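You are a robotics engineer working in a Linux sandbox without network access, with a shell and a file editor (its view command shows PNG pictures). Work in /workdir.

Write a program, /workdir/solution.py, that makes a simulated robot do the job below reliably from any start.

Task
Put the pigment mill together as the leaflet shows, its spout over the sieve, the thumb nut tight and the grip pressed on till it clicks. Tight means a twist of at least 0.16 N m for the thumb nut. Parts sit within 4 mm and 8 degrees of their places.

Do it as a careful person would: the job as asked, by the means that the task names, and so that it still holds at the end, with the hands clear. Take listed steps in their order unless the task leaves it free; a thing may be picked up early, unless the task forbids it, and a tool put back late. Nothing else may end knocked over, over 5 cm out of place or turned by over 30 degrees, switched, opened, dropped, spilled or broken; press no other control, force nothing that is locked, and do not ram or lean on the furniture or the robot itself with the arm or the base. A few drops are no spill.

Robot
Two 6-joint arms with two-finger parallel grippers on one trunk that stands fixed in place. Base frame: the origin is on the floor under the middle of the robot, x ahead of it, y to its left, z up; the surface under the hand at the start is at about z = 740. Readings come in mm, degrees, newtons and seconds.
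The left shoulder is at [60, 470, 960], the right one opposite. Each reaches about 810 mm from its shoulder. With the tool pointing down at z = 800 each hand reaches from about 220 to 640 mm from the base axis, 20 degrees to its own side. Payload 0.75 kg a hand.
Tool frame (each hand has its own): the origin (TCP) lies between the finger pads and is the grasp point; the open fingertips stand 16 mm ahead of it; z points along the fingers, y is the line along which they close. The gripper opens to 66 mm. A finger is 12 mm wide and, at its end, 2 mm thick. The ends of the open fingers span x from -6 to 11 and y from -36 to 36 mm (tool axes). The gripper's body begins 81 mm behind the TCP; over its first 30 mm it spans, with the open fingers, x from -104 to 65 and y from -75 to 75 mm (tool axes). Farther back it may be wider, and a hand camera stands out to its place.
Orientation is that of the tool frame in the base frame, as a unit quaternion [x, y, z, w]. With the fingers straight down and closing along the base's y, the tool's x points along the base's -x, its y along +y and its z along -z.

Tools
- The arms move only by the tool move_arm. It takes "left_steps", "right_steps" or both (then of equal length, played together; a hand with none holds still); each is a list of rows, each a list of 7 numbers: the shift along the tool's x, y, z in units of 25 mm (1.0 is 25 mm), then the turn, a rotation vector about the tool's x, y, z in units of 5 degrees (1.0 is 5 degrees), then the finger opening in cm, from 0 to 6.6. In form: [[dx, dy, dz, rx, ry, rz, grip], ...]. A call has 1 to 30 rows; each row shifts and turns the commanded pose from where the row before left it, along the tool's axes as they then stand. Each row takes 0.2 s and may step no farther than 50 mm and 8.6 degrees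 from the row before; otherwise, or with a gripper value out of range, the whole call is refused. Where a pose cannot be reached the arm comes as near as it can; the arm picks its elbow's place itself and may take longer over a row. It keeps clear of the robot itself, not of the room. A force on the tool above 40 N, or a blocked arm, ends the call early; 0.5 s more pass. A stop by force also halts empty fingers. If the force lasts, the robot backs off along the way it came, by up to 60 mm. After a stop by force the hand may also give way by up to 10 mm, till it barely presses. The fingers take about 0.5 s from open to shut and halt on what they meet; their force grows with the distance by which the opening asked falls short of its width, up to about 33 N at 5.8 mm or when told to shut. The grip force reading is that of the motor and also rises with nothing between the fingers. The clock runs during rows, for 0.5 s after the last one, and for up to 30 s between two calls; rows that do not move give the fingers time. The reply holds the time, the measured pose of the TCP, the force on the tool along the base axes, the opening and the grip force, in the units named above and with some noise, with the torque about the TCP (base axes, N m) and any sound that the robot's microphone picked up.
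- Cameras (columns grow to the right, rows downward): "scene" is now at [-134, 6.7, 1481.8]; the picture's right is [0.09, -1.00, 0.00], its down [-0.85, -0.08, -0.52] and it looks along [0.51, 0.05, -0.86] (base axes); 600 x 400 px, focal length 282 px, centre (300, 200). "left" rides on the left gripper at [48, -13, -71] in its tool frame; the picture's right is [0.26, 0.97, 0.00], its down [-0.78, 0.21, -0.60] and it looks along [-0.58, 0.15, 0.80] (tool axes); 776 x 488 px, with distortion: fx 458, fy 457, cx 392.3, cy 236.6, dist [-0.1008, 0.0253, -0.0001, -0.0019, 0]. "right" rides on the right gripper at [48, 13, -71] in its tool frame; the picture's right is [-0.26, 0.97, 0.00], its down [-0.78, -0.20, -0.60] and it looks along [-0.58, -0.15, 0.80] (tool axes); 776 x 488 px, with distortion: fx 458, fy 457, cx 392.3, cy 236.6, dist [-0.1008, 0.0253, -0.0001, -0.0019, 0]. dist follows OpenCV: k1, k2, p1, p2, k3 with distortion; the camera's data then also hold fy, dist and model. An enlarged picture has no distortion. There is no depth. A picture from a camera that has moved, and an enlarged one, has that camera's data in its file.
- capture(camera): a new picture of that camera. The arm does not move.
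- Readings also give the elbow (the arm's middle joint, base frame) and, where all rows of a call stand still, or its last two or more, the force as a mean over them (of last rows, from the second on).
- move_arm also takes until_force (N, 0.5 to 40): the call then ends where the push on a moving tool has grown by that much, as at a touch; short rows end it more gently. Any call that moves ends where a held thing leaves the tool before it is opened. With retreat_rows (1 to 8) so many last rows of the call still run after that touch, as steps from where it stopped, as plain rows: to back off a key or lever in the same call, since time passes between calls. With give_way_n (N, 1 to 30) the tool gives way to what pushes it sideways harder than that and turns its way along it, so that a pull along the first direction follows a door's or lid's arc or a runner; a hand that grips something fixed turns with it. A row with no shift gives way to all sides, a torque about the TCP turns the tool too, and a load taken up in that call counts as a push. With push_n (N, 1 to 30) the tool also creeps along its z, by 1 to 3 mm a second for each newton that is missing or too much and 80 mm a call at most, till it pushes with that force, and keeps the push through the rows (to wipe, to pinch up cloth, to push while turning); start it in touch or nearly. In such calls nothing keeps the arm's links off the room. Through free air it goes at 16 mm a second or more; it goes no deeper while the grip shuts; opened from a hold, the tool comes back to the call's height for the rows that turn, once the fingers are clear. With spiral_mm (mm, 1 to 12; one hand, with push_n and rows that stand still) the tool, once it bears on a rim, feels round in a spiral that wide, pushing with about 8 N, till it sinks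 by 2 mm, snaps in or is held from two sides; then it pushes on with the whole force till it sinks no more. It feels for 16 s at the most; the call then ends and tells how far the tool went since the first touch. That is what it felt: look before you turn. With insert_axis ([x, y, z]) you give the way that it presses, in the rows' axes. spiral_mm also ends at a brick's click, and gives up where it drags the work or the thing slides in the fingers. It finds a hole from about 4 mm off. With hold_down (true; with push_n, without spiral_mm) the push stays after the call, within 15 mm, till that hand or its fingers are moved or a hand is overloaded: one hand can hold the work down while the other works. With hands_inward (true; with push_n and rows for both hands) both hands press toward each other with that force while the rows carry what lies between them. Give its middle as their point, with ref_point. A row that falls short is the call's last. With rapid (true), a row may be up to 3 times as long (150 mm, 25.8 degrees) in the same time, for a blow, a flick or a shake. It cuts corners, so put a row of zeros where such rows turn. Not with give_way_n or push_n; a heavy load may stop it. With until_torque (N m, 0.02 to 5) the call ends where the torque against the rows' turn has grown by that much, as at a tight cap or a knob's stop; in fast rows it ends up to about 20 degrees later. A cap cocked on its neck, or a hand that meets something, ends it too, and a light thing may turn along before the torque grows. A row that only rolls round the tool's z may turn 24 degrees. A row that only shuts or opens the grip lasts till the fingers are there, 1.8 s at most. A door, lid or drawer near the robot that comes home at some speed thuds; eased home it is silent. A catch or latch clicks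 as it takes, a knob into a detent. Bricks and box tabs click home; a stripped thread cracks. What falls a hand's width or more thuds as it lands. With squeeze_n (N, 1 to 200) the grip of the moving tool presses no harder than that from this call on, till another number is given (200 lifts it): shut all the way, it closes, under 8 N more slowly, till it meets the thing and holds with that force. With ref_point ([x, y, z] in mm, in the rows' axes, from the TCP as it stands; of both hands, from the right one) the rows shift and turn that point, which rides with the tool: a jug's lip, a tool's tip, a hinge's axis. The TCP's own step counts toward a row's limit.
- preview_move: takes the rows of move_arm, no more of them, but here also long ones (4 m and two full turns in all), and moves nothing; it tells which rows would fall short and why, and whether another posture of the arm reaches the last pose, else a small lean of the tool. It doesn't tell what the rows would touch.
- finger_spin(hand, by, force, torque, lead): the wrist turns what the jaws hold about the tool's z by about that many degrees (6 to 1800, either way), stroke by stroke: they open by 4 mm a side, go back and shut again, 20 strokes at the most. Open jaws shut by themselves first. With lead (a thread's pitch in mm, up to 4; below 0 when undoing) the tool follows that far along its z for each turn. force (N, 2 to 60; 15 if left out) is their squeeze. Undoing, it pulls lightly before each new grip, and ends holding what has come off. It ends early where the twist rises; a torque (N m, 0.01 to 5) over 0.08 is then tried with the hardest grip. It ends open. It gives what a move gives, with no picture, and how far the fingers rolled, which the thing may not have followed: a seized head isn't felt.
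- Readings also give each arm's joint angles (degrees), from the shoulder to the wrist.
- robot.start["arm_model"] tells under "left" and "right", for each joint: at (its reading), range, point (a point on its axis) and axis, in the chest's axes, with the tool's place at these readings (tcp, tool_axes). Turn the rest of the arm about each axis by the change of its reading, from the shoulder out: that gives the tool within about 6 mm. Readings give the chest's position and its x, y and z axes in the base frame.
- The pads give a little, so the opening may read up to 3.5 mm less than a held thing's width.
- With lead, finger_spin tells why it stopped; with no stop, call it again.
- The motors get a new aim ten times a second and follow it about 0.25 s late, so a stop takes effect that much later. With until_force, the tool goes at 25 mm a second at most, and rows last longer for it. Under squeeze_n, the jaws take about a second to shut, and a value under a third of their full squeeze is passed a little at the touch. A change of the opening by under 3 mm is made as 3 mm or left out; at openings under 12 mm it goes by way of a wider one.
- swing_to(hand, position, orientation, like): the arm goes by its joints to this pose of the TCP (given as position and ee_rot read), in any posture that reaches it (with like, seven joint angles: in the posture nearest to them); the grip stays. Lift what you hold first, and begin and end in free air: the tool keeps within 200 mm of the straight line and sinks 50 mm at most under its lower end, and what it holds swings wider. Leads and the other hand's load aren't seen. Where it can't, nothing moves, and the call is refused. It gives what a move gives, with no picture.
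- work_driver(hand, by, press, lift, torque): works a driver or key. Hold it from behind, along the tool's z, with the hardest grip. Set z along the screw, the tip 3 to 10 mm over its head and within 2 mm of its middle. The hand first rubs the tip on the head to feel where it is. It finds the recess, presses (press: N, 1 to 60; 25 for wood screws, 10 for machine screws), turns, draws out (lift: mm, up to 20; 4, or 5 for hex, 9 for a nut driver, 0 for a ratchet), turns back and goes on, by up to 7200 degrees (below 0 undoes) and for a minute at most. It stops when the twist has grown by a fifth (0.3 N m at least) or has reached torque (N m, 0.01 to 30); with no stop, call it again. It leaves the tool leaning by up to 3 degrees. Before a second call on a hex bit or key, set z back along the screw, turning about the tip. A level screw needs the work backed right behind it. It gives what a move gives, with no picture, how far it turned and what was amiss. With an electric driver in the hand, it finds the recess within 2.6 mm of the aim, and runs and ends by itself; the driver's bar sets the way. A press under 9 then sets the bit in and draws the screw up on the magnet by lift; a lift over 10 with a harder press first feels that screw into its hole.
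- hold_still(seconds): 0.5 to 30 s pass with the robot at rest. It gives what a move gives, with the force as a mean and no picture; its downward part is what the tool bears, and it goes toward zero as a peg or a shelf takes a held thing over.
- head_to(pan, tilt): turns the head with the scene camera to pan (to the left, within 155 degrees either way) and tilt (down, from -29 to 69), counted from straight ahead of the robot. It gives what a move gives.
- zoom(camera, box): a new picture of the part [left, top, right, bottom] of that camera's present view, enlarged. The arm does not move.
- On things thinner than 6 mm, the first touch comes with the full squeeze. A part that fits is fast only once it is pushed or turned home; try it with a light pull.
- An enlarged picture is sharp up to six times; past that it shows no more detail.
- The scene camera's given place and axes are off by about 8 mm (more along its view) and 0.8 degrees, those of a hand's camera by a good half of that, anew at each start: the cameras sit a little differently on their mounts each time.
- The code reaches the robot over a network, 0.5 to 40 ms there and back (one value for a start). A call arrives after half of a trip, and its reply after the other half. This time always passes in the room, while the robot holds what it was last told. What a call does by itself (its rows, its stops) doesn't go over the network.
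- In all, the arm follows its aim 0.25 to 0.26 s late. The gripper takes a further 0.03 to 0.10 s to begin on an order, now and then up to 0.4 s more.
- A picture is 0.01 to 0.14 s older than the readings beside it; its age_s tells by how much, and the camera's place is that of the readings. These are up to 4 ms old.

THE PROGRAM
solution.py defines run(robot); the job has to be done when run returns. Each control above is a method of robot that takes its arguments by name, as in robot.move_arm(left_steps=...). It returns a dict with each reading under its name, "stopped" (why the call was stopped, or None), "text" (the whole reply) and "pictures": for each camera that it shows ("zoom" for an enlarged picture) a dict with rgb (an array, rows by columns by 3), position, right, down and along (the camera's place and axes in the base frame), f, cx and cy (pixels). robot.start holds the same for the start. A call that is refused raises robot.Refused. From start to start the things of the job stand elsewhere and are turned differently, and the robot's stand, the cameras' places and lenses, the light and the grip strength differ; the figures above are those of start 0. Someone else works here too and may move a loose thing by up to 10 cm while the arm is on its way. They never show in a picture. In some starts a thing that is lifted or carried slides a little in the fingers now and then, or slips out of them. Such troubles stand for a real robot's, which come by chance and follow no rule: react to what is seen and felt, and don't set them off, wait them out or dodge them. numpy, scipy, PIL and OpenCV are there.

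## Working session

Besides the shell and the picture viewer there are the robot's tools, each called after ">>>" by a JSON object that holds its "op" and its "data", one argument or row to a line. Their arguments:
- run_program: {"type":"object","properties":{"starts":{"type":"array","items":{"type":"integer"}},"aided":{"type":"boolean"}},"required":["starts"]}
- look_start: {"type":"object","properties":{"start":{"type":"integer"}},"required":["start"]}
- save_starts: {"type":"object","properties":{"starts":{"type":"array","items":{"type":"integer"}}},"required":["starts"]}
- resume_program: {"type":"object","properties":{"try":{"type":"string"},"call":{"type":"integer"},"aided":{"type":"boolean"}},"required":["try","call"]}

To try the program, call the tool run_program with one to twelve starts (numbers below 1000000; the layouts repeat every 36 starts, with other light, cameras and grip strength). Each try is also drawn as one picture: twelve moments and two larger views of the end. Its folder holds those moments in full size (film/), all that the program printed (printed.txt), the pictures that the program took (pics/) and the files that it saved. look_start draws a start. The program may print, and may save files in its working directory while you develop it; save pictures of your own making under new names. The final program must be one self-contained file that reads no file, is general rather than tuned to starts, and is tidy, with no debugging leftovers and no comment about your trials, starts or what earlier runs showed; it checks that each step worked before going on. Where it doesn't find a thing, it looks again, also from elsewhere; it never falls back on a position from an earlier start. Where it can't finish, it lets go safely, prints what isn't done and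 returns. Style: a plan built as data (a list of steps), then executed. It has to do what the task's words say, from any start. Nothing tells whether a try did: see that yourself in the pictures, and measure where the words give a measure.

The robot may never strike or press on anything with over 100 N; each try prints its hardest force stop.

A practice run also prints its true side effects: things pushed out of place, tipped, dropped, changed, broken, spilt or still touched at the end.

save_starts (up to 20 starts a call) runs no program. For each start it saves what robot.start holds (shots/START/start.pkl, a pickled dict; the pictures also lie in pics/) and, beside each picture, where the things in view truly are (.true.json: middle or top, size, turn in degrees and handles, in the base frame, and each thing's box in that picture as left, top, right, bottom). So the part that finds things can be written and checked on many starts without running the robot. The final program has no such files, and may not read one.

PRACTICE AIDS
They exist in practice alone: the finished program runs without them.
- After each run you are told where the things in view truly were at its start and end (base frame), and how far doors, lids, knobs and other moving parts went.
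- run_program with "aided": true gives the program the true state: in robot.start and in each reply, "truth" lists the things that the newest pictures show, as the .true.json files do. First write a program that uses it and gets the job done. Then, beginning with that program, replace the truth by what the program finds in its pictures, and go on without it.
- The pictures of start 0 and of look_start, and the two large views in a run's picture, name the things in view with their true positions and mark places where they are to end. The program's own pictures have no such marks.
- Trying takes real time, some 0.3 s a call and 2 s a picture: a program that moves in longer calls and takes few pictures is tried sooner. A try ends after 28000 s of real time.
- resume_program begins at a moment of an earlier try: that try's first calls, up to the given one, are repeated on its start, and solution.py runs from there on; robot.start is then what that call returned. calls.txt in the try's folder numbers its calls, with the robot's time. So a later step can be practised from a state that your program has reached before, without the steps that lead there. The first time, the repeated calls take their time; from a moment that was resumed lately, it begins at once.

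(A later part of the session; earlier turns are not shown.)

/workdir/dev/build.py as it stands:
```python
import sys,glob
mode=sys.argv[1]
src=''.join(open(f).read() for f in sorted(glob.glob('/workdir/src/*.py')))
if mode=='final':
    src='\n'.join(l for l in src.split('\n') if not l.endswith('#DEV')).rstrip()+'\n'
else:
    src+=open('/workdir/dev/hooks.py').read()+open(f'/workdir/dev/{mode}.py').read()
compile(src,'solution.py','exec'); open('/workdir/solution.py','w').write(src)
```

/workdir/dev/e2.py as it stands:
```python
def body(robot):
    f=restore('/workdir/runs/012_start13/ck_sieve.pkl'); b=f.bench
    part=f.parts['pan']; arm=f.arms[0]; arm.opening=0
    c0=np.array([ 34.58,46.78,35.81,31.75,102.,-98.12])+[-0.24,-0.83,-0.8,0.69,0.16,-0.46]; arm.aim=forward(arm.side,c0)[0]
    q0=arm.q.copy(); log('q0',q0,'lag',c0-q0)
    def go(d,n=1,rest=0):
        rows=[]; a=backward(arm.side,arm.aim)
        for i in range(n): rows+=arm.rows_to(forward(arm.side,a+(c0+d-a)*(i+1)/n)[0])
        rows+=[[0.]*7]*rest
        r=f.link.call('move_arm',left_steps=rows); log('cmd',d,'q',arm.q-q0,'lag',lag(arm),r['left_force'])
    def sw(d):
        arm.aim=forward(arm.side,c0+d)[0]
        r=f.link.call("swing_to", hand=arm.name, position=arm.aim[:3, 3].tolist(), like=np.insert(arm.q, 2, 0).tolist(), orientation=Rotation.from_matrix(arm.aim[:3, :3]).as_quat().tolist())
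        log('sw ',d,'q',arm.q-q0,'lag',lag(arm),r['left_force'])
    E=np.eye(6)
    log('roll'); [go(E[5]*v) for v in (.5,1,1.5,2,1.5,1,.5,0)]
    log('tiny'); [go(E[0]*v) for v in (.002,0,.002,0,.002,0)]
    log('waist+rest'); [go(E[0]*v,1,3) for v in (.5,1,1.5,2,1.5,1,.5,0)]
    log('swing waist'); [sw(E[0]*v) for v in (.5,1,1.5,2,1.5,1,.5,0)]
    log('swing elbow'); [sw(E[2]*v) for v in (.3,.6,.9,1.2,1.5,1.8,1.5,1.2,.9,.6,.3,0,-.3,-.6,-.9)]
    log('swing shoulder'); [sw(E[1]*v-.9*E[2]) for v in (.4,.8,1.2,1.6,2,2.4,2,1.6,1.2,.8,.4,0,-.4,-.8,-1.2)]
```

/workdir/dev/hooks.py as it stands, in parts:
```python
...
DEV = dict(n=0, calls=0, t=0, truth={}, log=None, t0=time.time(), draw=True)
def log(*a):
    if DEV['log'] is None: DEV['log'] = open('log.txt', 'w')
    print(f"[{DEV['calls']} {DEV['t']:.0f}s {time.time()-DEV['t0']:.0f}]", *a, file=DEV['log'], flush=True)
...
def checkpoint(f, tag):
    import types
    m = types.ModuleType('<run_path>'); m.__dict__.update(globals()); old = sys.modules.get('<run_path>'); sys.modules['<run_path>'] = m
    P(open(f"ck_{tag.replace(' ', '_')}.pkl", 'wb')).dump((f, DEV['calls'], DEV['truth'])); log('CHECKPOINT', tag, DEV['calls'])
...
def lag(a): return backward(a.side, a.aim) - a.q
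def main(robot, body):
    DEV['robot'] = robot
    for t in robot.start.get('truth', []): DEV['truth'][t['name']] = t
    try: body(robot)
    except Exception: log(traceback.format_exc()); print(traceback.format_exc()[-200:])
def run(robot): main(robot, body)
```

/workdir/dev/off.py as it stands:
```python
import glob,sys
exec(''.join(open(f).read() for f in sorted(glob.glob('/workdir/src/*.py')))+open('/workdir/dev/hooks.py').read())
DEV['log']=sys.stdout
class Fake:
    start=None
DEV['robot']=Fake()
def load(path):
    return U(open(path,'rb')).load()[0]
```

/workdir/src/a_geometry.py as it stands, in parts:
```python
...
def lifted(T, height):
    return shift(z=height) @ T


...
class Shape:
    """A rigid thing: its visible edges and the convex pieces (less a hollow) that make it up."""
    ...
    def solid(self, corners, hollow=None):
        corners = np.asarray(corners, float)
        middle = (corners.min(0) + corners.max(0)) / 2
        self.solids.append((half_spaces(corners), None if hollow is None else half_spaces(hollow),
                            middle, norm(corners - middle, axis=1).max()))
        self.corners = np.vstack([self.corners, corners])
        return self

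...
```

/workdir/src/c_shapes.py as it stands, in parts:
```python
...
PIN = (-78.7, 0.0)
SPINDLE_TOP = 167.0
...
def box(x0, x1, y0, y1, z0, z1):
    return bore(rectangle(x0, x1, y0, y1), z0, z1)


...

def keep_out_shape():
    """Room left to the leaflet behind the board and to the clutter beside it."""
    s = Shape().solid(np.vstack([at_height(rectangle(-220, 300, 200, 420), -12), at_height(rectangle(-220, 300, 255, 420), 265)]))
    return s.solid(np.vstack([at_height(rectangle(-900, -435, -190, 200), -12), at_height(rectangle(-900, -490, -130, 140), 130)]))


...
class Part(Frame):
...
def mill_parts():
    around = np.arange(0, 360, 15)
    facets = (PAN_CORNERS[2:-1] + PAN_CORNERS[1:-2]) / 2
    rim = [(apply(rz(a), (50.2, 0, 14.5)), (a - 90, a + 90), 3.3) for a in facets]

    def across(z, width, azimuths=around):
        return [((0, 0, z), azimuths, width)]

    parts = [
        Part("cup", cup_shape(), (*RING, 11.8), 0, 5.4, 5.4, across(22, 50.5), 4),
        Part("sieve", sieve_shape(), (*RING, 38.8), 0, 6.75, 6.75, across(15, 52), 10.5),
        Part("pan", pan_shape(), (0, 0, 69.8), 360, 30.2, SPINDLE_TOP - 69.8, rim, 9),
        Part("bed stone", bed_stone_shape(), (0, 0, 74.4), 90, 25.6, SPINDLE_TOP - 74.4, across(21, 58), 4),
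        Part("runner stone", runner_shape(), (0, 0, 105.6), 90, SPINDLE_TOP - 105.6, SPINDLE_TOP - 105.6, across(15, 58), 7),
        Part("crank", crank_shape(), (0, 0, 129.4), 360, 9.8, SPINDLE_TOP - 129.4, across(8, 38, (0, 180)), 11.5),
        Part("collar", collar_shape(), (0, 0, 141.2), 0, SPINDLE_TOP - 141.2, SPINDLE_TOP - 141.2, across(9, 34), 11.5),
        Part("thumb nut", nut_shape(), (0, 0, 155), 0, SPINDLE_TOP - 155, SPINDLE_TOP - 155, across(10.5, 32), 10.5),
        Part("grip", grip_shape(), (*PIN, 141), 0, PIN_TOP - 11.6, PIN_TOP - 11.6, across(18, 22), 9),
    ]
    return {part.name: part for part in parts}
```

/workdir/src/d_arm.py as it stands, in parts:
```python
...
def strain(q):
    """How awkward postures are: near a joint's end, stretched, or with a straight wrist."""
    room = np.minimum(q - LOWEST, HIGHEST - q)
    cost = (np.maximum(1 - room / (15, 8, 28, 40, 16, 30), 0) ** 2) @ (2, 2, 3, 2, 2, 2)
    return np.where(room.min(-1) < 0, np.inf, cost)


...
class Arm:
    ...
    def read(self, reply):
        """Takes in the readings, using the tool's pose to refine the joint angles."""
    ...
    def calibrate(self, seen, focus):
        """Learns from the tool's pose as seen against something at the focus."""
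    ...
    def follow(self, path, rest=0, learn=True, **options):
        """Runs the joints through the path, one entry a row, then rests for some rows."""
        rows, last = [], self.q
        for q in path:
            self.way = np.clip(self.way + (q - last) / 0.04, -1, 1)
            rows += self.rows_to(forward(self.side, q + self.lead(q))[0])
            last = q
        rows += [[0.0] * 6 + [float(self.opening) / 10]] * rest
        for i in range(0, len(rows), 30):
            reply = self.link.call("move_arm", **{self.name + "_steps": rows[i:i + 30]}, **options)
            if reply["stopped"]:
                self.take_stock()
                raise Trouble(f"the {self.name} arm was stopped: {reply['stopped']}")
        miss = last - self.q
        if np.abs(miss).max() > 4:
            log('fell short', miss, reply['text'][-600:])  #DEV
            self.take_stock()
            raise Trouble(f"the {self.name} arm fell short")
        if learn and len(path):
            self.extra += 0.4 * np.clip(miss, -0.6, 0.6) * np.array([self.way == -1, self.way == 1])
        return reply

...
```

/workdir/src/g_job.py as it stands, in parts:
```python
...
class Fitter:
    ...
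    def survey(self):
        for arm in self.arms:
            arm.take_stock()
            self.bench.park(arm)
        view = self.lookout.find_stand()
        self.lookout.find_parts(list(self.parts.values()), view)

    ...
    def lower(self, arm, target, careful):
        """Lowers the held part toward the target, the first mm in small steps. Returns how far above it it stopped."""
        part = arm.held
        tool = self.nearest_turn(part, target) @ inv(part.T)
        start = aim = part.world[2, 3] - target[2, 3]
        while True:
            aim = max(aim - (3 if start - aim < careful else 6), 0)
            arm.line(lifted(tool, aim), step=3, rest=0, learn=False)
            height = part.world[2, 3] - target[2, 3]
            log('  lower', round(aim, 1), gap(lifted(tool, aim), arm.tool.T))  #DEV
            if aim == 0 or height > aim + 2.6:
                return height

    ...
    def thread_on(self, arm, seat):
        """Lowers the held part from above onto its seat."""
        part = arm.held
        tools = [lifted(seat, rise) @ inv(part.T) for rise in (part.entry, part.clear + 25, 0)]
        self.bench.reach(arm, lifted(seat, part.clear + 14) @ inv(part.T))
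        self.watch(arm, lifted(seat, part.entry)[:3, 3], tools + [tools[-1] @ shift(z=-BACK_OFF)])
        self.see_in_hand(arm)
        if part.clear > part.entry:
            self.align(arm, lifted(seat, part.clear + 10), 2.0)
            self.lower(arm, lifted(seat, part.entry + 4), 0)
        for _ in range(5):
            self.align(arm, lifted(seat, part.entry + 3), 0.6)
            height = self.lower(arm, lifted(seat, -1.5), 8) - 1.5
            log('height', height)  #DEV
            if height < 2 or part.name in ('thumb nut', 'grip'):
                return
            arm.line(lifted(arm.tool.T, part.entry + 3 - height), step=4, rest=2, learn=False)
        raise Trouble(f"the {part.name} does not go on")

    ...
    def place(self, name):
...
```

>>> {"op": "resume_program", "data": {
  "try": "runs/014_start13",
  "call": 142
}}

```text
start 13: the program ran to its end; ended at 281 s after 60 calls; force stops 0; side effects: mill pan is still touched; picture: runs/015_start13/film.png
truly, at the start (base frame, mm): china cup middle [318.0, -202.0, 769.0], turned -153.0 degrees; brass sieve middle [307.0, 10.0, 762.0], turned -121.0 degrees; copper pan middle [507.0, 254.0, 763.0], turned 105.0 degrees; grey bed stone middle [388.0, 370.0, 768.0], turned 5.0 degrees; red runner stone middle [357.0, 230.0, 769.0], turned 116.0 degrees; crank arm middle [539.0, -253.0, 780.0], turned -90.0 degrees; brass collar middle [344.0, 145.0, 759.0], turned -165.0 degrees; thumb nut middle [314.0, -86.0, 760.0], turned 107.0 degrees; wooden grip middle [442.0, -378.0, 765.0], turned -107.0 degrees; mill stand middle [474.0, 0.0, 835.0], turned -90.0 degrees; mill work board middle [444.0, 5.0, 751.0], turned -90.0 degrees; mill leaflet middle [736.0, -15.0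, 873.0], turned -84.0 degrees; blue work t-shirt middle [482.0, 552.0, 784.0], its own corners (two of the hem, then the upper outer ends) [[576.0, 560.0, 744.0], [472.0, 533.0, 742.0], [563.0, 681.0, 752.0], [551.0, 493.0, 741.0]], the middle of its top edge [372.0, 584.0, 744.0], 12% lying open
truly, at the end (base frame, mm): china cup middle [474.0, -47.0, 781.0], turned 0.0 degrees; brass sieve middle [474.0, -47.0, 801.0], turned 180.0 degrees; copper pan middle [478.0, 27.0, 971.0], turned -90.0 degrees; grey bed stone middle [388.0, 370.0, 768.0], turned 5.0 degrees; red runner stone middle [357.0, 230.0, 769.0], turned 116.0 degrees; crank arm middle [539.0, -253.0, 780.0], turned -90.0 degrees; brass collar middle [344.0, 145.0, 759.0], turned -165.0 degrees; thumb nut middle [314.0, -86.0, 760.0], turned 107.0 degrees; wooden grip middle [440.0, -378.0, 765.0], turned -165.0 degrees; mill stand middle [474.0, 0.0, 835.0], turned -90.0 degrees; mill work board middle [444.0, 5.0, 751.0], turned -90.0 degrees; mill leaflet middle [736.0, -15.0, 873.0], turned -84.0 degrees
```

```bash
cd /workdir/runs && cut -c1-260 015*/log.txt
```

```text
[130 0s 41] q0 [ 34.57  46.8   35.81  31.74 102.   -98.13] lag [-0.23 -0.85 -0.8   0.7   0.16 -0.45]
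[130 0s 41] roll
[131 233s 41] cmd [0.  0.  0.  0.  0.  0.5] q [ 0.01  0.    0.07 -0.   -0.04 -0.01] lag [-0.24 -0.85 -0.88  0.7   0.2   0.07] [3.8, -4.4, 0.9]
[132 234s 42] cmd [0. 0. 0. 0. 0. 1.] q [ 0.01 -0.04  0.61  0.05 -0.57  0.02] lag [-0.24 -0.8  -1.41  0.65  0.73  0.53] [5.1, -4.2, 0.9]
[133 234s 43] cmd [0.  0.  0.  0.  0.  1.5] q [ 0.01  0.06 -0.05  0.17  0.29  0.96] lag [-0.24 -0.91 -0.75  0.54 -0.13  0.09] [-12.5, 8.8, -5.3]
[134 235s 44] cmd [0. 0. 0. 0. 0. 2.] q [ 0.    0.41 -0.7   0.21  0.61  1.56] lag [-0.23 -1.26 -0.1   0.49 -0.45 -0.  ] [-13.0, 9.3, -4.9]
[135 236s 45] cmd [0.  0.  0.  0.  0.  1.5] q [ 0.03  0.46 -0.2   0.12  0.06  1.46] lag [-0.25 -1.31 -0.61  0.58  0.1  -0.41] [-1.3, 0.2, -1.8]
[136 237s 46] cmd [0. 0. 0. 0. 0. 1.] q [-0.01  0.45 -0.18  0.19  0.28  1.48] lag [-0.22 -1.3  -0.62  0.51 -0.12 -0.93] [-6.1, 3.7, -3.2]
[137 237s 46] cmd [0.  0.  0.  0.  0.  0.5] q [-0.02  0.41 -0.02  0.22  0.05  0.5 ] lag [-0.21 -1.26 -0.79  0.48  0.1  -0.44] [-4.8, 3.1, -3.5]
[138 238s 47] cmd [0. 0. 0. 0. 0. 0.] q [-0.01  0.43 -0.08  0.19  0.21  0.47] lag [-0.22 -1.28 -0.72  0.51 -0.05 -0.92] [-7.3, 4.4, -4.2]
[138 238s 47] tiny
[139 239s 48] cmd [0. 0. 0. 0. 0. 0.] q [-0.01  0.42 -0.08  0.2   0.21  0.47] lag [-0.22 -1.27 -0.72  0.51 -0.05 -0.92] [-7.3, 3.9, -4.1]
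[140 240s 48] cmd [0. 0. 0. 0. 0. 0.] q [-0.02  0.43 -0.09  0.2   0.2   0.47] lag [-0.21 -1.27 -0.71  0.51 -0.04 -0.92] [-6.8, 4.3, -3.8]
[141 240s 49] cmd [0. 0. 0. 0. 0. 0.] q [-0.02  0.44 -0.12  0.2   0.22  0.48] lag [-0.21 -1.29 -0.68  0.5  -0.06 -0.93] [-6.0, 4.3, -4.0]
[142 241s 50] cmd [0. 0. 0. 0. 0. 0.] q [-0.03  0.44 -0.14  0.21  0.22  0.48] lag [-0.2  -1.28 -0.67  0.5  -0.06 -0.93] [-6.1, 3.9, -4.0]
[143 242s 50] cmd [0. 0. 0. 0. 0. 0.] q [-0.03  0.43 -0.12  0.23  0.19  0.51] lag [-0.19 -1.27 -0.68  0.48 -0.03 -0.96] [-5.4, 3.6, -3.7]
[144 242s 51] cmd [0. 0. 0. 0. 0. 0.] q [-0.01  0.45 -0.21  0.14  0.24  0.47] lag [-0.22 -1.29 -0.6   0.56 -0.08 -0.92] [-5.5, 3.9, -3.9]
[144 242s 51] waist+rest
[145 244s 52] cmd [0.5 0.  0.  0.  0.  0. ] q [ 0.02  0.43 -0.1   0.24  0.09 -0.04] lag [ 0.26 -1.28 -0.7   0.46  0.07 -0.41] [0.2, 0.4, -1.0]
[146 245s 54] cmd [1. 0. 0. 0. 0. 0.] q [ 0.69  0.41  0.18  0.25 -0.21 -0.04] lag [ 0.08 -1.25 -0.99  0.45  0.37 -0.41] [7.0, -5.3, 0.1]
[147 246s 55] cmd [1.5 0.  0.  0.  0.  0. ] q [ 1.2   0.45 -0.    0.3   0.04 -0.04] lag [ 0.08 -1.29 -0.8   0.41  0.12 -0.41] [-2.6, 3.2, -2.1]
[148 248s 56] cmd [2. 0. 0. 0. 0. 0.] q [ 1.55  0.52 -0.82  0.26  0.61 -0.06] lag [ 0.22 -1.37  0.01  0.44 -0.45 -0.39] [-11.3, 8.9, -5.1]
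[149 249s 58] cmd [1.5 0.  0.  0.  0.  0. ] q [ 1.56  0.61 -1.    0.24  0.58 -0.01] lag [-0.29 -1.46  0.2   0.46 -0.42 -0.44] [-7.9, 4.6, -2.5]
[150 250s 59] cmd [1. 0. 0. 0. 0. 0.] q [ 1.05  0.96 -1.78  0.42  1.05 -0.04] lag [-0.28 -1.8   0.97  0.28 -0.9  -0.41] [-12.4, 8.6, -5.4]
[151 252s 61] cmd [0.5 0.  0.  0.  0.  0. ] q [ 0.58  1.02 -1.73  0.41  0.68 -0.01] lag [-0.31 -1.86  0.93  0.29 -0.52 -0.44] [4.2, -3.0, 1.0]
[152 253s 62] cmd [0. 0. 0. 0. 0. 0.] q [ 0.04  1.01 -0.22  0.4   0.   -0.3 ] lag [-0.27 -1.85 -0.58  0.31  0.15 -0.15] [11.1, -6.4, 0.8]
[152 253s 62] swing waist
[153 254s 63] sw  [0.5 0.  0.  0.  0.  0. ] q [ 0.05  1.   -0.19  0.15 -0.05 -0.29] lag [ 0.22 -1.84 -0.61  0.55  0.21 -0.16] [8.1, -5.9, -0.6]
[154 254s 64] sw  [1. 0. 0. 0. 0. 0.] q [ 0.46  0.96 -0.    0.31 -0.17 -0.23] lag [ 0.31 -1.8  -0.8   0.39  0.32 -0.22] [7.4, -5.6, -0.6]
[155 255s 64] sw  [1.5 0.  0.  0.  0.  0. ] q [ 1.19  0.93  0.04  0.09  0.01 -0.31] lag [ 0.09 -1.78 -0.84  0.61  0.15 -0.14] [2.2, -1.8, -3.1]
[156 256s 65] sw  [2. 0. 0. 0. 0. 0.] q [ 1.51  0.89  0.11  0.25  0.   -0.33] lag [ 0.26 -1.73 -0.91  0.45  0.16 -0.12] [4.5, -1.9, -0.9]
[157 257s 66] sw  [1.5 0.  0.  0.  0.  0. ] q [ 1.51  0.88  0.28  0.26  0.08 -0.32] lag [-0.24 -1.73 -1.09  0.44  0.08 -0.13] [-4.4, 2.4, -3.9]
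[158 257s 67] sw  [1. 0. 0. 0. 0. 0.] q [ 0.98  0.9   0.22  0.26  0.13 -0.32] lag [-0.21 -1.75 -1.02  0.44  0.03 -0.13] [-2.6, 1.4, -4.3]
[159 258s 68] sw  [0.5 0.  0.  0.  0.  0. ] q [ 0.55  0.93  0.1   0.29  0.21 -0.26] lag [-0.28 -1.77 -0.9   0.41 -0.05 -0.19] [1.2, -0.5, -2.6]
[160 259s 69] sw  [0. 0. 0. 0. 0. 0.] q [-0.03  0.92  0.06  0.28  0.26 -0.28] lag [-0.2  -1.77 -0.86  0.43 -0.11 -0.17] [-5.0, 2.9, -5.1]
[160 259s 69] swing elbow
[161 260s 69] sw  [0.  0.  0.3 0.  0.  0. ] q [-0.04  0.9   0.08  0.26  0.11 -0.35] lag [-0.19 -1.74 -0.58  0.45  0.05 -0.1 ] [4.9, -3.9, -0.5]
[162 260s 70] sw  [0.  0.  0.6 0.  0.  0. ] q [-0.06  0.91  0.31  0.26  0.31 -0.55] lag [-0.17 -1.76 -0.51  0.44 -0.15  0.1 ] [-7.1, 3.4, -5.5]
[163 261s 71] sw  [0.  0.  0.9 0.  0.  0. ] q [-0.06  0.88  0.97  0.23 -0.2  -0.56] lag [-0.17 -1.73 -0.88  0.47  0.36  0.11] [8.2, -5.8, -0.8]
[164 262s 72] sw  [0.  0.  1.2 0.  0.  0. ] q [-0.04  0.91  0.89  0.18  0.49 -0.52] lag [-0.19 -1.75 -0.49  0.52 -0.33  0.07] [-5.5, 2.9, -4.9]
[165 262s 73] sw  [0.  0.  1.5 0.  0.  0. ] q [-0.03  0.87  1.26  0.21  0.07 -0.55] lag [-0.2  -1.72 -0.56  0.49  0.08  0.1 ] [10.4, -7.9, 0.6]
[166 263s 74] sw  [0.  0.  1.8 0.  0.  0. ] q [-0.04  0.89  1.68  0.23 -0.04 -0.5 ] lag [-0.19 -1.74 -0.68  0.47  0.2   0.05] [10.3, -7.4, 1.6]
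[167 264s 74] sw  [0.  0.  1.5 0.  0.  0. ] q [-0.04  0.9   1.    0.2   0.59 -0.53] lag [-0.19 -1.74 -0.3   0.51 -0.43  0.08] [-7.7, 4.3, -4.6]
[168 265s 75] sw  [0.  0.  1.2 0.  0.  0. ] q [-0.03  0.84  1.43  0.19 -0.29 -0.57] lag [-0.2  -1.69 -1.03  0.51  0.45  0.12] [11.0, -7.1, -0.2]
[169 265s 76] sw  [0.  0.  0.9 0.  0.  0. ] q [-0.02  0.86  1.32  0.2   0.04 -0.51] lag [-0.21 -1.7  -1.23  0.5   0.12  0.06] [-2.9, 1.7, -5.6]
[170 266s 77] sw  [0.  0.  0.6 0.  0.  0. ] q [-0.07  0.87  0.57  0.26  0.38 -0.46] lag [-0.16 -1.71 -0.77  0.44 -0.22  0.01] [-6.5, 4.7, -4.5]
[171 267s 78] sw  [0.  0.  0.3 0.  0.  0. ] q [-0.07  0.86  0.05  0.24  0.55 -0.44] lag [-0.16 -1.71 -0.55  0.46 -0.39 -0.01] [-6.9, 4.3, -4.9]
[172 268s 79] sw  [0. 0. 0. 0. 0. 0.] q [-0.09  0.86 -0.11  0.25  0.15 -0.47] lag [-0.14 -1.7  -0.69  0.45  0.01  0.02] [3.3, -1.3, -1.7]
[173 268s 79] sw  [-0.  -0.  -0.3 -0.  -0.  -0. ] q [-0.11  0.85 -0.12  0.29  0.09 -0.41] lag [-0.12 -1.7  -0.98  0.41  0.07 -0.03] [-4.7, 2.6, -5.2]
[174 269s 80] sw  [-0.  -0.  -0.6 -0.  -0.  -0. ] q [-0.1   0.87 -0.6   0.26  0.44 -0.42] lag [-0.13 -1.71 -0.81  0.44 -0.28 -0.03] [-6.4, 3.9, -5.3]
[175 270s 81] sw  [-0.  -0.  -0.9 -0.  -0.  -0. ] q [-0.09  0.85 -1.72  0.25  0.83 -0.37] lag [-0.14 -1.7   0.02  0.45 -0.67 -0.08] [-9.4, 5.9, -5.0]
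[175 270s 81] swing shoulder
[176 271s 82] sw  [ 0.   0.4 -0.9  0.   0.   0. ] q [-0.09  0.89 -1.35  0.26  0.28 -0.36] lag [-0.14 -1.33 -0.36  0.44 -0.12 -0.09] [5.0, -3.8, -0.2]
[177 271s 82] sw  [ 0.   0.8 -0.9  0.   0.   0. ] q [-0.11  0.94 -1.32  0.24  0.47 -0.36] lag [-0.12 -0.98 -0.38  0.46 -0.32 -0.09] [-9.4, 6.6, -2.9]
[178 272s 83] sw  [ 0.   1.2 -0.9  0.   0.   0. ] q [-0.11  1.23 -1.19  0.17  0.4  -0.37] lag [-0.12 -0.87 -0.51  0.53 -0.24 -0.08] [-10.6, 7.3, -4.4]
[179 273s 84] sw  [ 0.   1.6 -0.9  0.   0.   0. ] q [-0.11  1.46 -1.21  0.19  0.02 -0.33] lag [-0.12 -0.7  -0.49  0.51  0.14 -0.12] [2.1, -2.0, 1.3]
[180 274s 85] sw  [ 0.   2.  -0.9  0.   0.   0. ] q [-0.11  1.77 -1.08  0.16 -0.   -0.34] lag [-0.12 -0.62 -0.62  0.54  0.16 -0.11] [-2.5, 1.9, -0.4]
[181 274s 86] sw  [ 0.   2.4 -0.9  0.   0.   0. ] q [-0.08  2.37 -1.09  0.21  0.18 -0.36] lag [-0.15 -0.81 -0.61  0.49 -0.02 -0.09] [-9.2, 6.6, -3.1]
[182 275s 86] sw  [ 0.   2.  -0.9  0.   0.   0. ] q [-0.1   2.45 -0.99  0.19  0.09 -0.33] lag [-0.13 -1.29 -0.71  0.51  0.07 -0.12] [6.4, -4.7, -0.4]
[183 276s 87] sw  [ 0.   1.6 -0.9  0.   0.   0. ] q [-0.12  2.44 -1.57  0.2   0.71 -0.26] lag [-0.11 -1.69 -0.13  0.5  -0.55 -0.19] [-10.0, 6.2, -5.7]
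[184 276s 88] sw  [ 0.   1.2 -0.9  0.   0.   0. ] q [-0.09  2.41 -1.37  0.2   0.32 -0.28] lag [-0.14 -2.06 -0.33  0.5  -0.16 -0.17] [0.9, -1.3, -2.6]
[185 277s 89] sw  [ 0.   0.8 -0.9  0.   0.   0. ] q [-0.1   2.41 -1.38  0.2   0.31 -0.27] lag [-0.13 -2.46 -0.32  0.5  -0.15 -0.18] [9.9, -6.2, -1.6]
[186 278s 90] sw  [ 0.   0.4 -0.9  0.   0.   0. ] q [-0.13  1.94 -1.09  0.18  0.11 -0.28] lag [-0.1  -2.38 -0.61  0.52  0.04 -0.17] [15.4, -10.5, 1.4]
[187 279s 91] sw  [ 0.   0.  -0.9  0.   0.   0. ] q [-0.12  1.77 -1.34  0.32  0.36 -0.24] lag [-0.11 -2.61 -0.36  0.38 -0.2  -0.21] [13.6, -9.8, 0.5]
[188 279s 92] sw  [-0.  -0.4 -0.9 -0.  -0.  -0. ] q [-0.14  1.48 -1.31  0.27  0.52 -0.26] lag [-0.09 -2.73 -0.39  0.43 -0.36 -0.19] [2.2, -1.8, -4.3]
[189 280s 92] sw  [-0.  -0.8 -0.9 -0.  -0.  -0. ] q [-0.15  0.91 -1.31  0.29  0.38 -0.2 ] lag [-0.08 -2.55 -0.39  0.41 -0.22 -0.25] [11.0, -6.9, -1.6]
[190 281s 93] sw  [-0.  -1.2 -0.9 -0.  -0.  -0. ] q [-0.12  0.65 -1.33  0.31  0.42 -0.28] lag [-0.11 -2.7  -0.38  0.39 -0.26 -0.17] [10.9, -7.0, -1.3]
```

```bash
cd /workdir && python3 - <<'E'
def sub(p,a,b):
    s=open(p).read(); assert a in s,(p,a); open(p,'w').write(s.replace(a,b))
c='src/c_shapes.py'
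sub(c,'(0, 0, 69.8), 360, 30.2, SPINDLE_TOP - 69.8','(0, 0, 70.3), 360, 29.7, SPINDLE_TOP - 70.3')
sub(c,'(0, 0, 74.4), 90, 25.6, SPINDLE_TOP - 74.4','(0, 0, 75.9), 90, 24.1, SPINDLE_TOP - 75.9')
sub(c,'(0, 0, 105.6), 90, SPINDLE_TOP - 105.6, SPINDLE_TOP - 105.6','(0, 0, 107.1), 90, SPINDLE_TOP - 107.1, SPINDLE_TOP - 107.1')
sub(c,'(0, 0, 129.4), 360, 9.8, SPINDLE_TOP - 129.4, across(8, 38, (0, 180)), 11.5','(0, 0, 131), 360, 9.8, SPINDLE_TOP - 131, across(9.5, 38, (0, 180)), 12')
sub(c,'(0, 0, 141.2), 0, SPINDLE_TOP - 141.2, SPINDLE_TOP - 141.2, across(9, 34), 11.5','(0, 0, 143), 0, SPINDLE_TOP - 143, SPINDLE_TOP - 143, across(9.5, 34), 12')
sub(c,'(0, 0, 155), 0, SPINDLE_TOP - 155, SPINDLE_TOP - 155','(0, 0, 157), 0, SPINDLE_TOP - 157, SPINDLE_TOP - 157')
sub(c,'(*PIN, 141)','(*PIN, 142.7)')
sub(c,'''def keep_out_shape():
    """Room left to the leaflet behind the board and to the clutter beside it."""
    s = Shape().solid(''','''def keep_out_shape():
    """The crank's rests, and room left to the leaflet behind the board and to the clutter beside it."""
    s = Shape().solid(box(241, 256, 38, 92, 0, 10)).solid(box(339, 354, 38, 92, 0, 10))
    s.solid(''')
d='src/d_arm.py'
sub(d,"(15, 8, 28, 40, 16, 30), 0) ** 2) @ (2, 2, 3, 2, 2, 2)","(15, 8, 40, 40, 16, 30), 0) ** 2) @ (2, 2, 4, 2, 2, 2)")
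sub(d,"        if learn and len(path):\n            self.extra += 0.4","        if len(path): DEV.setdefault('lag', []).append((self.side, self.q, lag(self), self.way, last - first, self.held and (self.held.name, self.held.centre), learn))  #DEV\n        if learn and len(path):\n            self.extra += 0.3")
sub(d,"        rows, last = [], self.q\n        for q in path:","        rows, last = [], self.q\n        first = last  #DEV\n        for q in path:")
g='src/g_job.py'
sub(g,"aim = max(aim - (3 if start - aim < careful else 6), 0)","aim = max(aim - (3 if start - aim < careful else 8), 0)")
sub(g,"height > aim + 2.6","height > aim + 6")
sub(g,"lifted(seat, part.clear + 14)","lifted(seat, part.clear + 22)")
sub(g,"            if height < 2 or","            if height < 3 or")
sub('dev/hooks.py',"    except Exception: log(traceback.format_exc()); print(traceback.format_exc()[-200:])","    except Exception: log(traceback.format_exc()); print(traceback.format_exc()[-200:])\n    pickle.dump(DEV.get('lag', []), open('lag.pkl', 'wb'))")
E
cat > dev/e1.py <<'E'
def body(robot):
    f=Fitter(robot); f.survey()
    for a in f.arms: f.calibrate(a)
    checkpoint(f,'ready')
    for n in list(f.parts)[:8]:
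        f.place(n); checkpoint(f,n)
E
python3 dev/build.py e1
```

```text
(no output)
```

>>> {"op": "run_program", "data": {
  "starts": [13,15,18],
  "aided": true
}}

```text
start 13: the program ran to its end; ended at 452 s after 346 calls; force stops 0; side effects: mill bed is still touched; picture: runs/016_start13/film.png
truly, at the start (base frame, mm): china cup middle [318.0, -202.0, 769.0], turned -153.0 degrees; brass sieve middle [307.0, 10.0, 762.0], turned -121.0 degrees; copper pan middle [507.0, 254.0, 763.0], turned 105.0 degrees; grey bed stone middle [388.0, 370.0, 768.0], turned 5.0 degrees; red runner stone middle [357.0, 230.0, 769.0], turned 116.0 degrees; crank arm middle [539.0, -253.0, 780.0], turned -90.0 degrees; brass collar middle [344.0, 145.0, 759.0], turned -165.0 degrees; thumb nut middle [314.0, -86.0, 760.0], turned 107.0 degrees; wooden grip middle [442.0, -378.0, 765.0], turned -107.0 degrees; mill stand middle [474.0, 0.0, 835.0], turned -90.0 degrees; mill work board middle [444.0, 5.0, 751.0], turned -90.0 degrees; mill leaflet middle [736.0, -15.0, 873.0], turned -84.0 degrees; blue work t-shirt middle [482.0, 552.0, 784.0], its own corners (two of the hem, then the upper outer ends) [[576.0, 560.0, 744.0], [472.0, 533.0, 742.0], [563.0, 681.0, 752.0], [551.0, 493.0, 741.0]], the middle of its top edge [372.0, 584.0, 744.0], 12% lying open
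truly, at the end (base frame, mm): china cup middle [475.0, -48.0, 781.0], turned -60.0 degrees; brass sieve middle [475.0, -47.0, 801.0], turned 149.0 degrees; copper pan middle [474.0, 26.0, 833.0], turned -90.0 degrees; grey bed stone middle [477.0, 39.0, 869.0], turned -97.0 degrees; red runner stone middle [357.0, 230.0, 769.0], turned 116.0 degrees; crank arm middle [539.0, -254.0, 780.0], turned -90.0 degrees; brass collar middle [344.0, 145.0, 759.0], turned -165.0 degrees; thumb nut middle [314.0, -86.0, 760.0], turned 106.0 degrees; wooden grip middle [440.0, -378.0, 765.0], turned -165.0 degrees; mill stand middle [474.0, 0.0, 835.0], turned -90.0 degrees; mill work board middle [444.0, 5.0, 751.0], turned -90.0 degrees; mill leaflet middle [736.0, -15.0, 873.0], turned -84.0 degrees
ead_on(arm, target)
    ~~~~~~~~~~~~~~^^^^^^^^^^^^^
  File "solution.py", line 1490, in thread_on
    raise Trouble(f"the {part.name} does not go on")
<run_path>.Trouble: the bed stone does not go on

start 15: the program ran to its end; ended at 448 s after 344 calls; force stops 0; side effects: mill bed is still touched; picture: runs/016_start15/film.png
truly, at the start (base frame, mm): china cup middle [454.0, -272.0, 769.0], turned -76.0 degrees; brass sieve middle [442.0, -177.0, 762.0], turned 40.0 degrees; copper pan middle [565.0, 352.0, 763.0], turned 70.0 degrees; grey bed stone middle [371.0, 292.0, 768.0], turned -170.0 degrees; red runner stone middle [546.0, 186.0, 769.0], turned 177.0 degrees; crank arm middle [539.0, -253.0, 780.0], turned -90.0 degrees; brass collar middle [458.0, 190.0, 759.0], turned -15.0 degrees; thumb nut middle [342.0, 17.0, 760.0], turned -16.0 degrees; wooden grip middle [487.0, -384.0, 765.0], turned 82.0 degrees; mill stand middle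 [474.0, 0.0, 835.0], turned -90.0 degrees; mill work board middle [444.0, 5.0, 751.0], turned -90.0 degrees; mill leaflet middle [733.0, 8.0, 873.0], turned -84.0 degrees; blue work t-shirt middle [482.0, 552.0, 784.0], its own corners (two of the hem, then the upper outer ends) [[576.0, 560.0, 744.0], [472.0, 533.0, 742.0], [563.0, 681.0, 752.0], [551.0, 493.0, 741.0]], the middle of its top edge [372.0, 584.0, 744.0], 12% lying open
truly, at the end (base frame, mm): china cup middle [473.0, -48.0, 781.0], turned 103.0 degrees; brass sieve middle [474.0, -48.0, 801.0], turned -44.0 degrees; copper pan middle [475.0, 26.0, 833.0], turned -90.0 degrees; grey bed stone middle [477.0, 38.0, 871.0], turned 69.0 degrees; red runner stone middle [546.0, 186.0, 769.0], turned 177.0 degrees; crank arm middle [539.0, -254.0, 780.0], turned -90.0 degrees; brass collar middle [458.0, 190.0, 759.0], turned -16.0 degrees; thumb nut middle [342.0, 17.0, 760.0], turned -16.0 degrees; wooden grip middle [493.0, -385.0, 765.0], turned 3.0 degrees; mill stand middle [474.0, 0.0, 835.0], turned -90.0 degrees; mill work board middle [444.0, 5.0, 751.0], turned -90.0 degrees; mill leaflet middle [733.0, 8.0, 873.0], turned -84.0 degrees
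ead_on(arm, target)
    ~~~~~~~~~~~~~~^^^^^^^^^^^^^
  File "solution.py", line 1490, in thread_on
    raise Trouble(f"the {part.name} does not go on")
<run_path>.Trouble: the bed stone does not go on

start 18: the program ran to its end; ended at 683 s after 494 calls; force stops 0; side effects: none; picture: runs/016_start18/film.png
truly, at the start (base frame, mm): china cup middle [394.0, -352.0, 769.0], turned -166.0 degrees; brass sieve middle [400.0, -91.0, 762.0], turned -92.0 degrees; copper pan middle [647.0, 357.0, 763.0], turned 53.0 degrees; grey bed stone middle [403.0, 403.0, 768.0], turned 168.0 degrees; red runner stone middle [446.0, 313.0, 769.0], turned -115.0 degrees; crank arm middle [589.0, -253.0, 780.0], turned -90.0 degrees; brass collar middle [523.0, 376.0, 759.0], turned 18.0 degrees; thumb nut middle [372.0, -215.0, 760.0], turned -120.0 degrees; wooden grip middle [387.0, -159.0, 765.0], turned 49.0 degrees; mill stand middle [524.0, 0.0, 835.0], turned -90.0 degrees; mill work board middle [494.0, 5.0, 751.0], turned -90.0 degrees
truly, at the end (base frame, mm): china cup middle [524.0, -48.0, 781.0], turned -45.0 degrees; brass sieve middle [525.0, -49.0, 801.0], turned -61.0 degrees; copper pan middle [524.0, 27.0, 833.0], turned -90.0 degrees; grey bed stone middle [524.0, 40.0, 843.0], turned 92.0 degrees; red runner stone middle [523.0, 40.0, 876.0], turned 1.0 degrees; crank arm middle [522.0, 57.0, 901.0], turned -89.0 degrees; brass collar middle [523.0, 40.0, 902.0], turned -109.0 degrees; thumb nut middle [523.0, 43.0, 927.0], turned 149.0 degrees; wooden grip middle [392.0, -163.0, 765.0], turned -30.0 degrees; mill stand middle [524.0, 0.0, 835.0], turned -90.0 degrees; mill work board middle [494.0, 5.0, 751.0], turned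 -90.0 degrees; mill leaflet middle [798.0, -22.0, 873.0], turned -88.0 degrees; blue work t-shirt middle [532.0, 552.0, 784.0], its own corners (two of the hem, then the upper outer ends) [[626.0, 560.0, 744.0], [522.0, 533.0, 742.0], [613.0, 681.0, 752.0], [601.0, 493.0, 741.0]], the middle of its top edge [422.0, 584.0, 744.0], 12% lying open
```

```bash
cd /workdir/runs && grep -v "settle\|calib\|found" 016_start13/log.txt | sed -n '/route bed/,$p' | cut -c1-220 | head -60; ls 016_start13/v | tail -30
```

```text
[191 290s 346] route bed stone 0.95 [(np.float64(0.95), 'left')] [array([402.34, 368.68, 751.36]), array([486.94,  37.76, 827.9 ])]
[191 290s 346]  grasp left z [ 0.21  0.45 -0.87] -> [ 0.43 -0.25 -0.87] q [ 31.89  25.43 122.68 -41.34  45.24 130.13] [ 48.07  37.97  78.06 -13.12  36.52  26.06]
[196 307s 360] #62 spot bed stone 0.74 [-1.2  -0.63  2.18  0.81  0.24  1.8 ]
[198 309s 362] #63 spot bed stone 0.67 [ 0.09  0.13  0.15  0.09 -0.1   1.89]
[201 314s 367] width 57.4
[203 316s 371] #64 hand bed stone 0.68 [-0.88  0.08 -0.31 -0.87 -0.38 -0.7 ]
[204 323s 378] watch 2.83 hidden 0.33 sight [ 0.36  0.9  -0.24] dist 210.0
[206 329s 384] #65 hand bed stone 0.66 [ 0.05  0.04  0.18 -0.42  0.21 -0.74]
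[208 329s 386] #66 measure bed stone [0.66 0.77 0.57 0.7  0.   0.   0.   0.   0.75 0.75] [ 0.66 -0.29 -0.53 -0.04  0.02  0.  ] [-0.36  1.4  -0.56  0.33  0.19 -0.25] [ 0.01 -0.01  0.01 -0.22  0.01 -0.51]
[208 329s 386]  align [ 3.77 -0.18 -4.22 -0.6  -1.14 -1.46]
[213 334s 391] #68 measure bed stone [0.65 0.76 0.57 0.69 0.   0.   0.   0.   0.75 0.74] [-0.15 -0.25  0.18 -0.03  0.09  0.01] [ 0.07 -0.17  0.18  0.03 -0.02 -0.07] [-0.    0.    0.01 -0.08  0.01 -0.17]
[213 334s 391]  align [ 0.51 -1.11 -0.57 -0.41 -0.3  -0.29]
[214 335s 392]   lower 65.6 [-0.58  0.42 -4.73  0.24  0.29  0.29]
[215 336s 394]   lower 57.6 [-0.08  0.04 -5.16  0.86  0.4  -0.24]
[216 338s 395]   lower 49.6 [-0.94  0.53 -3.    0.09  0.12 -0.13]
[217 339s 396]   lower 41.6 [-0.28 -0.51 -4.84  0.24  0.32 -0.01]
[218 340s 397]   lower 33.6 [-0.46  0.23 -1.61  0.08  0.17  0.19]
[219 341s 399]   lower 25.6 [-0.27  0.4  -4.74  0.43  0.54  0.31]
[220 342s 400]   lower 17.6 [-1.24  0.86 -2.87  0.3   0.56  0.08]
[221 343s 401]   lower 9.6 [-0.91  0.49 -4.5   0.32  0.63  0.18]
[222 344s 403]   lower 1.6 [-1.57  0.46 -4.65  0.41  0.61 -0.07]
[223 346s 405]   lower 0 [-0.36  0.42 -2.83  0.2   0.27  0.15]
[225 346s 407] #70 measure bed stone [0.65 0.69 0.48 0.65 0.   0.   0.46 0.72 0.65 0.58] [ 0.29  0.22 -0.12  0.1  -0.19 -0.29] [ 0.34  0.61  0.31 -0.53 -0.09  0.18] [ 0.08  0.07 -0.1   0.05 -0.03  0.49]
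[225 346s 407]  align [ 0.16 -0.89  1.9  -0.45  0.05  0.59]
[230 350s 412] #72 measure bed stone [0.65 0.68 0.52 0.62 0.   0.   0.42 0.75 0.67 0.58] [-0.08 -0.17 -0.05 -0.03 -0.06 -0.15] [-0.28 -0.09  0.2  -0.06 -0.05 -0.05] [ 0.   -0.    0.01  0.01 -0.   -0.01]
[230 350s 412]  align [ 0.81 -0.27  0.27 -0.2  -0.03  0.44]
[235 354s 417] #74 measure bed stone [0.65 0.68 0.49 0.63 0.   0.   0.4  0.72 0.67 0.59] [ 0.03  0.11 -0.12 -0.02 -0.03  0.02] [ 0.14  0.05 -0.02  0.02  0.01  0.07] [ 0.01 -0.01 -0.01  0.16  0.02  0.22]
[235 354s 417]  align [ 0.97 -0.83  1.49 -0.17 -0.23  0.24]
[240 357s 423] #76 measure bed stone [0.65 0.7  0.49 0.59 0.   0.   0.49 0.7  0.69 0.57] [-0.05 -0.03  0.12 -0.03 -0.07  0.03] [-0.12 -0.04 -0.02 -0.02 -0.02 -0.01] [-0.01  0.01  0.01  0.02 -0.03  0.12]
[240 357s 423]  align [ 0.45 -0.17  0.04 -0.09  0.15  0.15]
[241 359s 424]   lower 25.6 [ 0.15  0.15 -1.43  0.11  0.04 -0.08]
[242 360s 426]   lower 22.6 [ 0.69 -0.56  1.66 -0.18 -0.13 -0.09]
[243 361s 428]   lower 19.6 [ 0.59 -0.61  4.7  -0.21 -0.21  0.03]
[244 363s 431]   lower 11.6 [ 2.34 -0.79 11.49 -0.53 -0.63  0.27]
[244 363s 431] height 21.56692940384937
[247 364s 435] #78 measure bed stone [0.28 0.41 0.5  0.68 0.   0.   0.5  0.7  0.65 0.59] [ 0.01 -0.13 -0.3   0.03 -0.01 -0.03] [ 0.1   0.22 -0.27  0.06  0.02  0.12] [ 0.5  -0.28  0.91  0.38  2.86 -0.13]
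[247 364s 435]  align [-2.13  1.01  2.44 -0.85 -2.18 -0.19]
[252 368s 442] #80 measure bed stone [0.37 0.51 0.49 0.59 0.   0.   0.48 0.71 0.65 0.58] [-0.02  0.09  0.33  0.05  0.06 -0.05] [-0.18 -0.05  0.15 -0.03 -0.03 -0.17] [ 0.95  0.34 -1.64 -0.5   3.52  1.08]
[252 368s 442]  align [ 1.41 -1.58 -0.1  -2.89 -2.61  0.71]
[257 373s 449] #82 measure bed stone [0.69 0.68 0.54 0.58 0.   0.   0.57 0.73 0.7  0.58] [ 0.    0.14 -0.14  0.04  0.11  0.11] [ 0.16 -0.05  0.07 -0.    0.11  0.05] [-0.26 -0.05 -0.47  0.36  1.31 -0.47]
[257 373s 449]  align [ 0.43  0.79 -1.8  -0.36 -1.49  0.  ]
[262 377s 455] #84 measure bed stone [0.68 0.67 0.51 0.54 0.   0.   0.62 0.72 0.66 0.56] [-0.05 -0.25  0.23  0.01  0.12  0.  ] [0.31 0.04 0.22 0.06 0.   0.05] [ 0.01 -0.   -0.   -0.08  0.   -0.12]
[262 377s 455]  align [ 0.74  0.99 -0.85  0.27 -0.18 -0.36]
[267 380s 462] #86 measure bed stone [0.67 0.68 0.52 0.58 0.   0.   0.55 0.73 0.69 0.58] [ 0.25  0.17 -0.2   0.01  0.05  0.04] [-0.18 -0.03  0.11 -0.04 -0.04 -0.08] [-0.01 -0.03 -0.05 -0.13 -0.05 -0.2 ]
[267 380s 462]  align [-1.9   0.06 -1.13  0.03  0.12 -0.42]
[270 385s 467]   lower 25.6 [ 0.06  0.19 -1.64 -0.09 -0.24  0.07]
[271 386s 469]   lower 22.6 [ 0.4  -0.01  1.28  0.22  0.06  0.21]
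[272 387s 471]   lower 19.6 [ 0.49 -0.07  4.08 -0.32 -0.47  0.03]
[273 388s 476]   lower 11.6 [ 2.46 -0.76 11.55 -0.79 -1.1  -0.02]
[273 388s 476] height 21.71658915665887
[276 390s 481] #88 measure bed stone [0.35 0.47 0.59 0.56 0.   0.   0.64 0.69 0.67 0.58] [-0.13  0.13  0.02 -0.06 -0.01 -0.03] [ 0.37  0.25 -0.39  0.1  -0.05  0.2 ] [ 1.55 -0.11 -0.13  0.24  5.17 -0.13]
[276 390s 481]  align [-1.73 -1.4   0.9  -1.87 -3.49  0.19]
[281 394s 488] #90 measure bed stone [0.4  0.59 0.62 0.5  0.   0.   0.7  0.71 0.68 0.56] [ 0.19 -0.17  0.09  0.08  0.09 -0.04] [-0.18  0.03  0.09 -0.05  0.03 -0.12] [-0.19  0.15 -1.01 -0.6   1.79  0.2 ]
[281 394s 488]  align [ 0.45 -1.78  1.73 -1.73 -1.48 -0.16]
[286 398s 494] #92 measure bed stone [0.72 0.66 0.57 0.56 0.   0.   0.   0.73 0.72 0.57] [ 0.05 -0.05 -0.04  0.05 -0.09  0.  ] [-0.16 -0.14  0.06 -0.05  0.07 -0.04] [-0.25 -0.02 -0.29  0.6   0.69  0.15]
[286 398s 494]  align [-0.54  0.16 -3.1  -0.   -0.23  0.62]
[291 402s 500] #94 measure bed stone [0.72 0.66 0.6  0.56 0.   0.   0.   0.7  0.7  0.58] [-0.04  0.12  0.2  -0.07  0.11  0.03] [-0.08 -0.02  0.08 -0.02 -0.01 -0.01] [-0.01  0.    0.01  0.36  0.01  0.34]
[291 402s 500]  align [-0.17  0.67 -0.37 -0.    0.32  0.57]
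[296 406s 506] #96 measure bed stone [0.7  0.67 0.6  0.53 0.   0.   0.   0.72 0.69 0.56] [ 0.14  0.06 -0.07  0.02 -0.01  0.02] [-0.02  0.01 -0.02 -0.02  0.03  0.02] [ 0.02 -0.02 -0.02  0.4  -0.    0.37]
[296 406s 506]  align [-1.1  -0.14 -0.34  0.06  0.2   0.42]
084_measure_bed_stone.jpg
085_measure_bed_stone.jpg
086_measure_bed_stone.jpg
087_measure_bed_stone.jpg
088_measure_bed_stone.jpg
089_measure_bed_stone.jpg
090_measure_bed_stone.jpg
091_measure_bed_stone.jpg
092_measure_bed_stone.jpg
093_measure_bed_stone.jpg
094_measure_bed_stone.jpg
095_measure_bed_stone.jpg
096_measure_bed_stone.jpg
097_measure_bed_stone.jpg
098_measure_bed_stone.jpg
099_measure_bed_stone.jpg
100_measure_bed_stone.jpg
101_measure_bed_stone.jpg
102_measure_bed_stone.jpg
103_measure_bed_stone.jpg
104_measure_bed_stone.jpg
105_measure_bed_stone.jpg
106_measure_bed_stone.jpg
107_measure_bed_stone.jpg
108_measure_bed_stone.jpg
109_measure_bed_stone.jpg
110_measure_bed_stone.jpg
111_measure_bed_stone.jpg
112_measure_bed_stone.jpg
113_measure_bed_stone.jpg
```

```bash
cd /workdir && cat > dev/m.py <<'E'
import sys,glob,cv2,numpy as np
# usage: m.py rundir n1 n2 ... [-w width] -> /tmp/m.jpg
a=sys.argv[1:]; w=900
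if '-w' in a: i=a.index('-w'); w=int(a[i+1]); del a[i:i+2]
d=glob.glob('/workdir/runs/'+a[0]+'*')[0]; ims=[]
for n in a[1:]:
    p=glob.glob(f'{d}/v/{int(n):03d}_*')[0] if n.isdigit() else glob.glob(f'{d}/{n}*')[0]
    im=cv2.imread(p); im=cv2.resize(im,(w,int(w*488/776)),interpolation=cv2.INTER_AREA); cv2.putText(im,p.split('/')[-1],(5,18),0,.55,(255,255,255),2); ims.append(im)
c=2 if w>650 else 3
while len(ims)%c: ims.append(ims[0]*0)
cv2.imwrite('/tmp/m.jpg',np.vstack([np.hstack(ims[i:i+c]) for i in range(0,len(ims),c)]),[1,88])
E
python3 dev/m.py 016_start13 63 76 77 78
```

```text
(no output)
```

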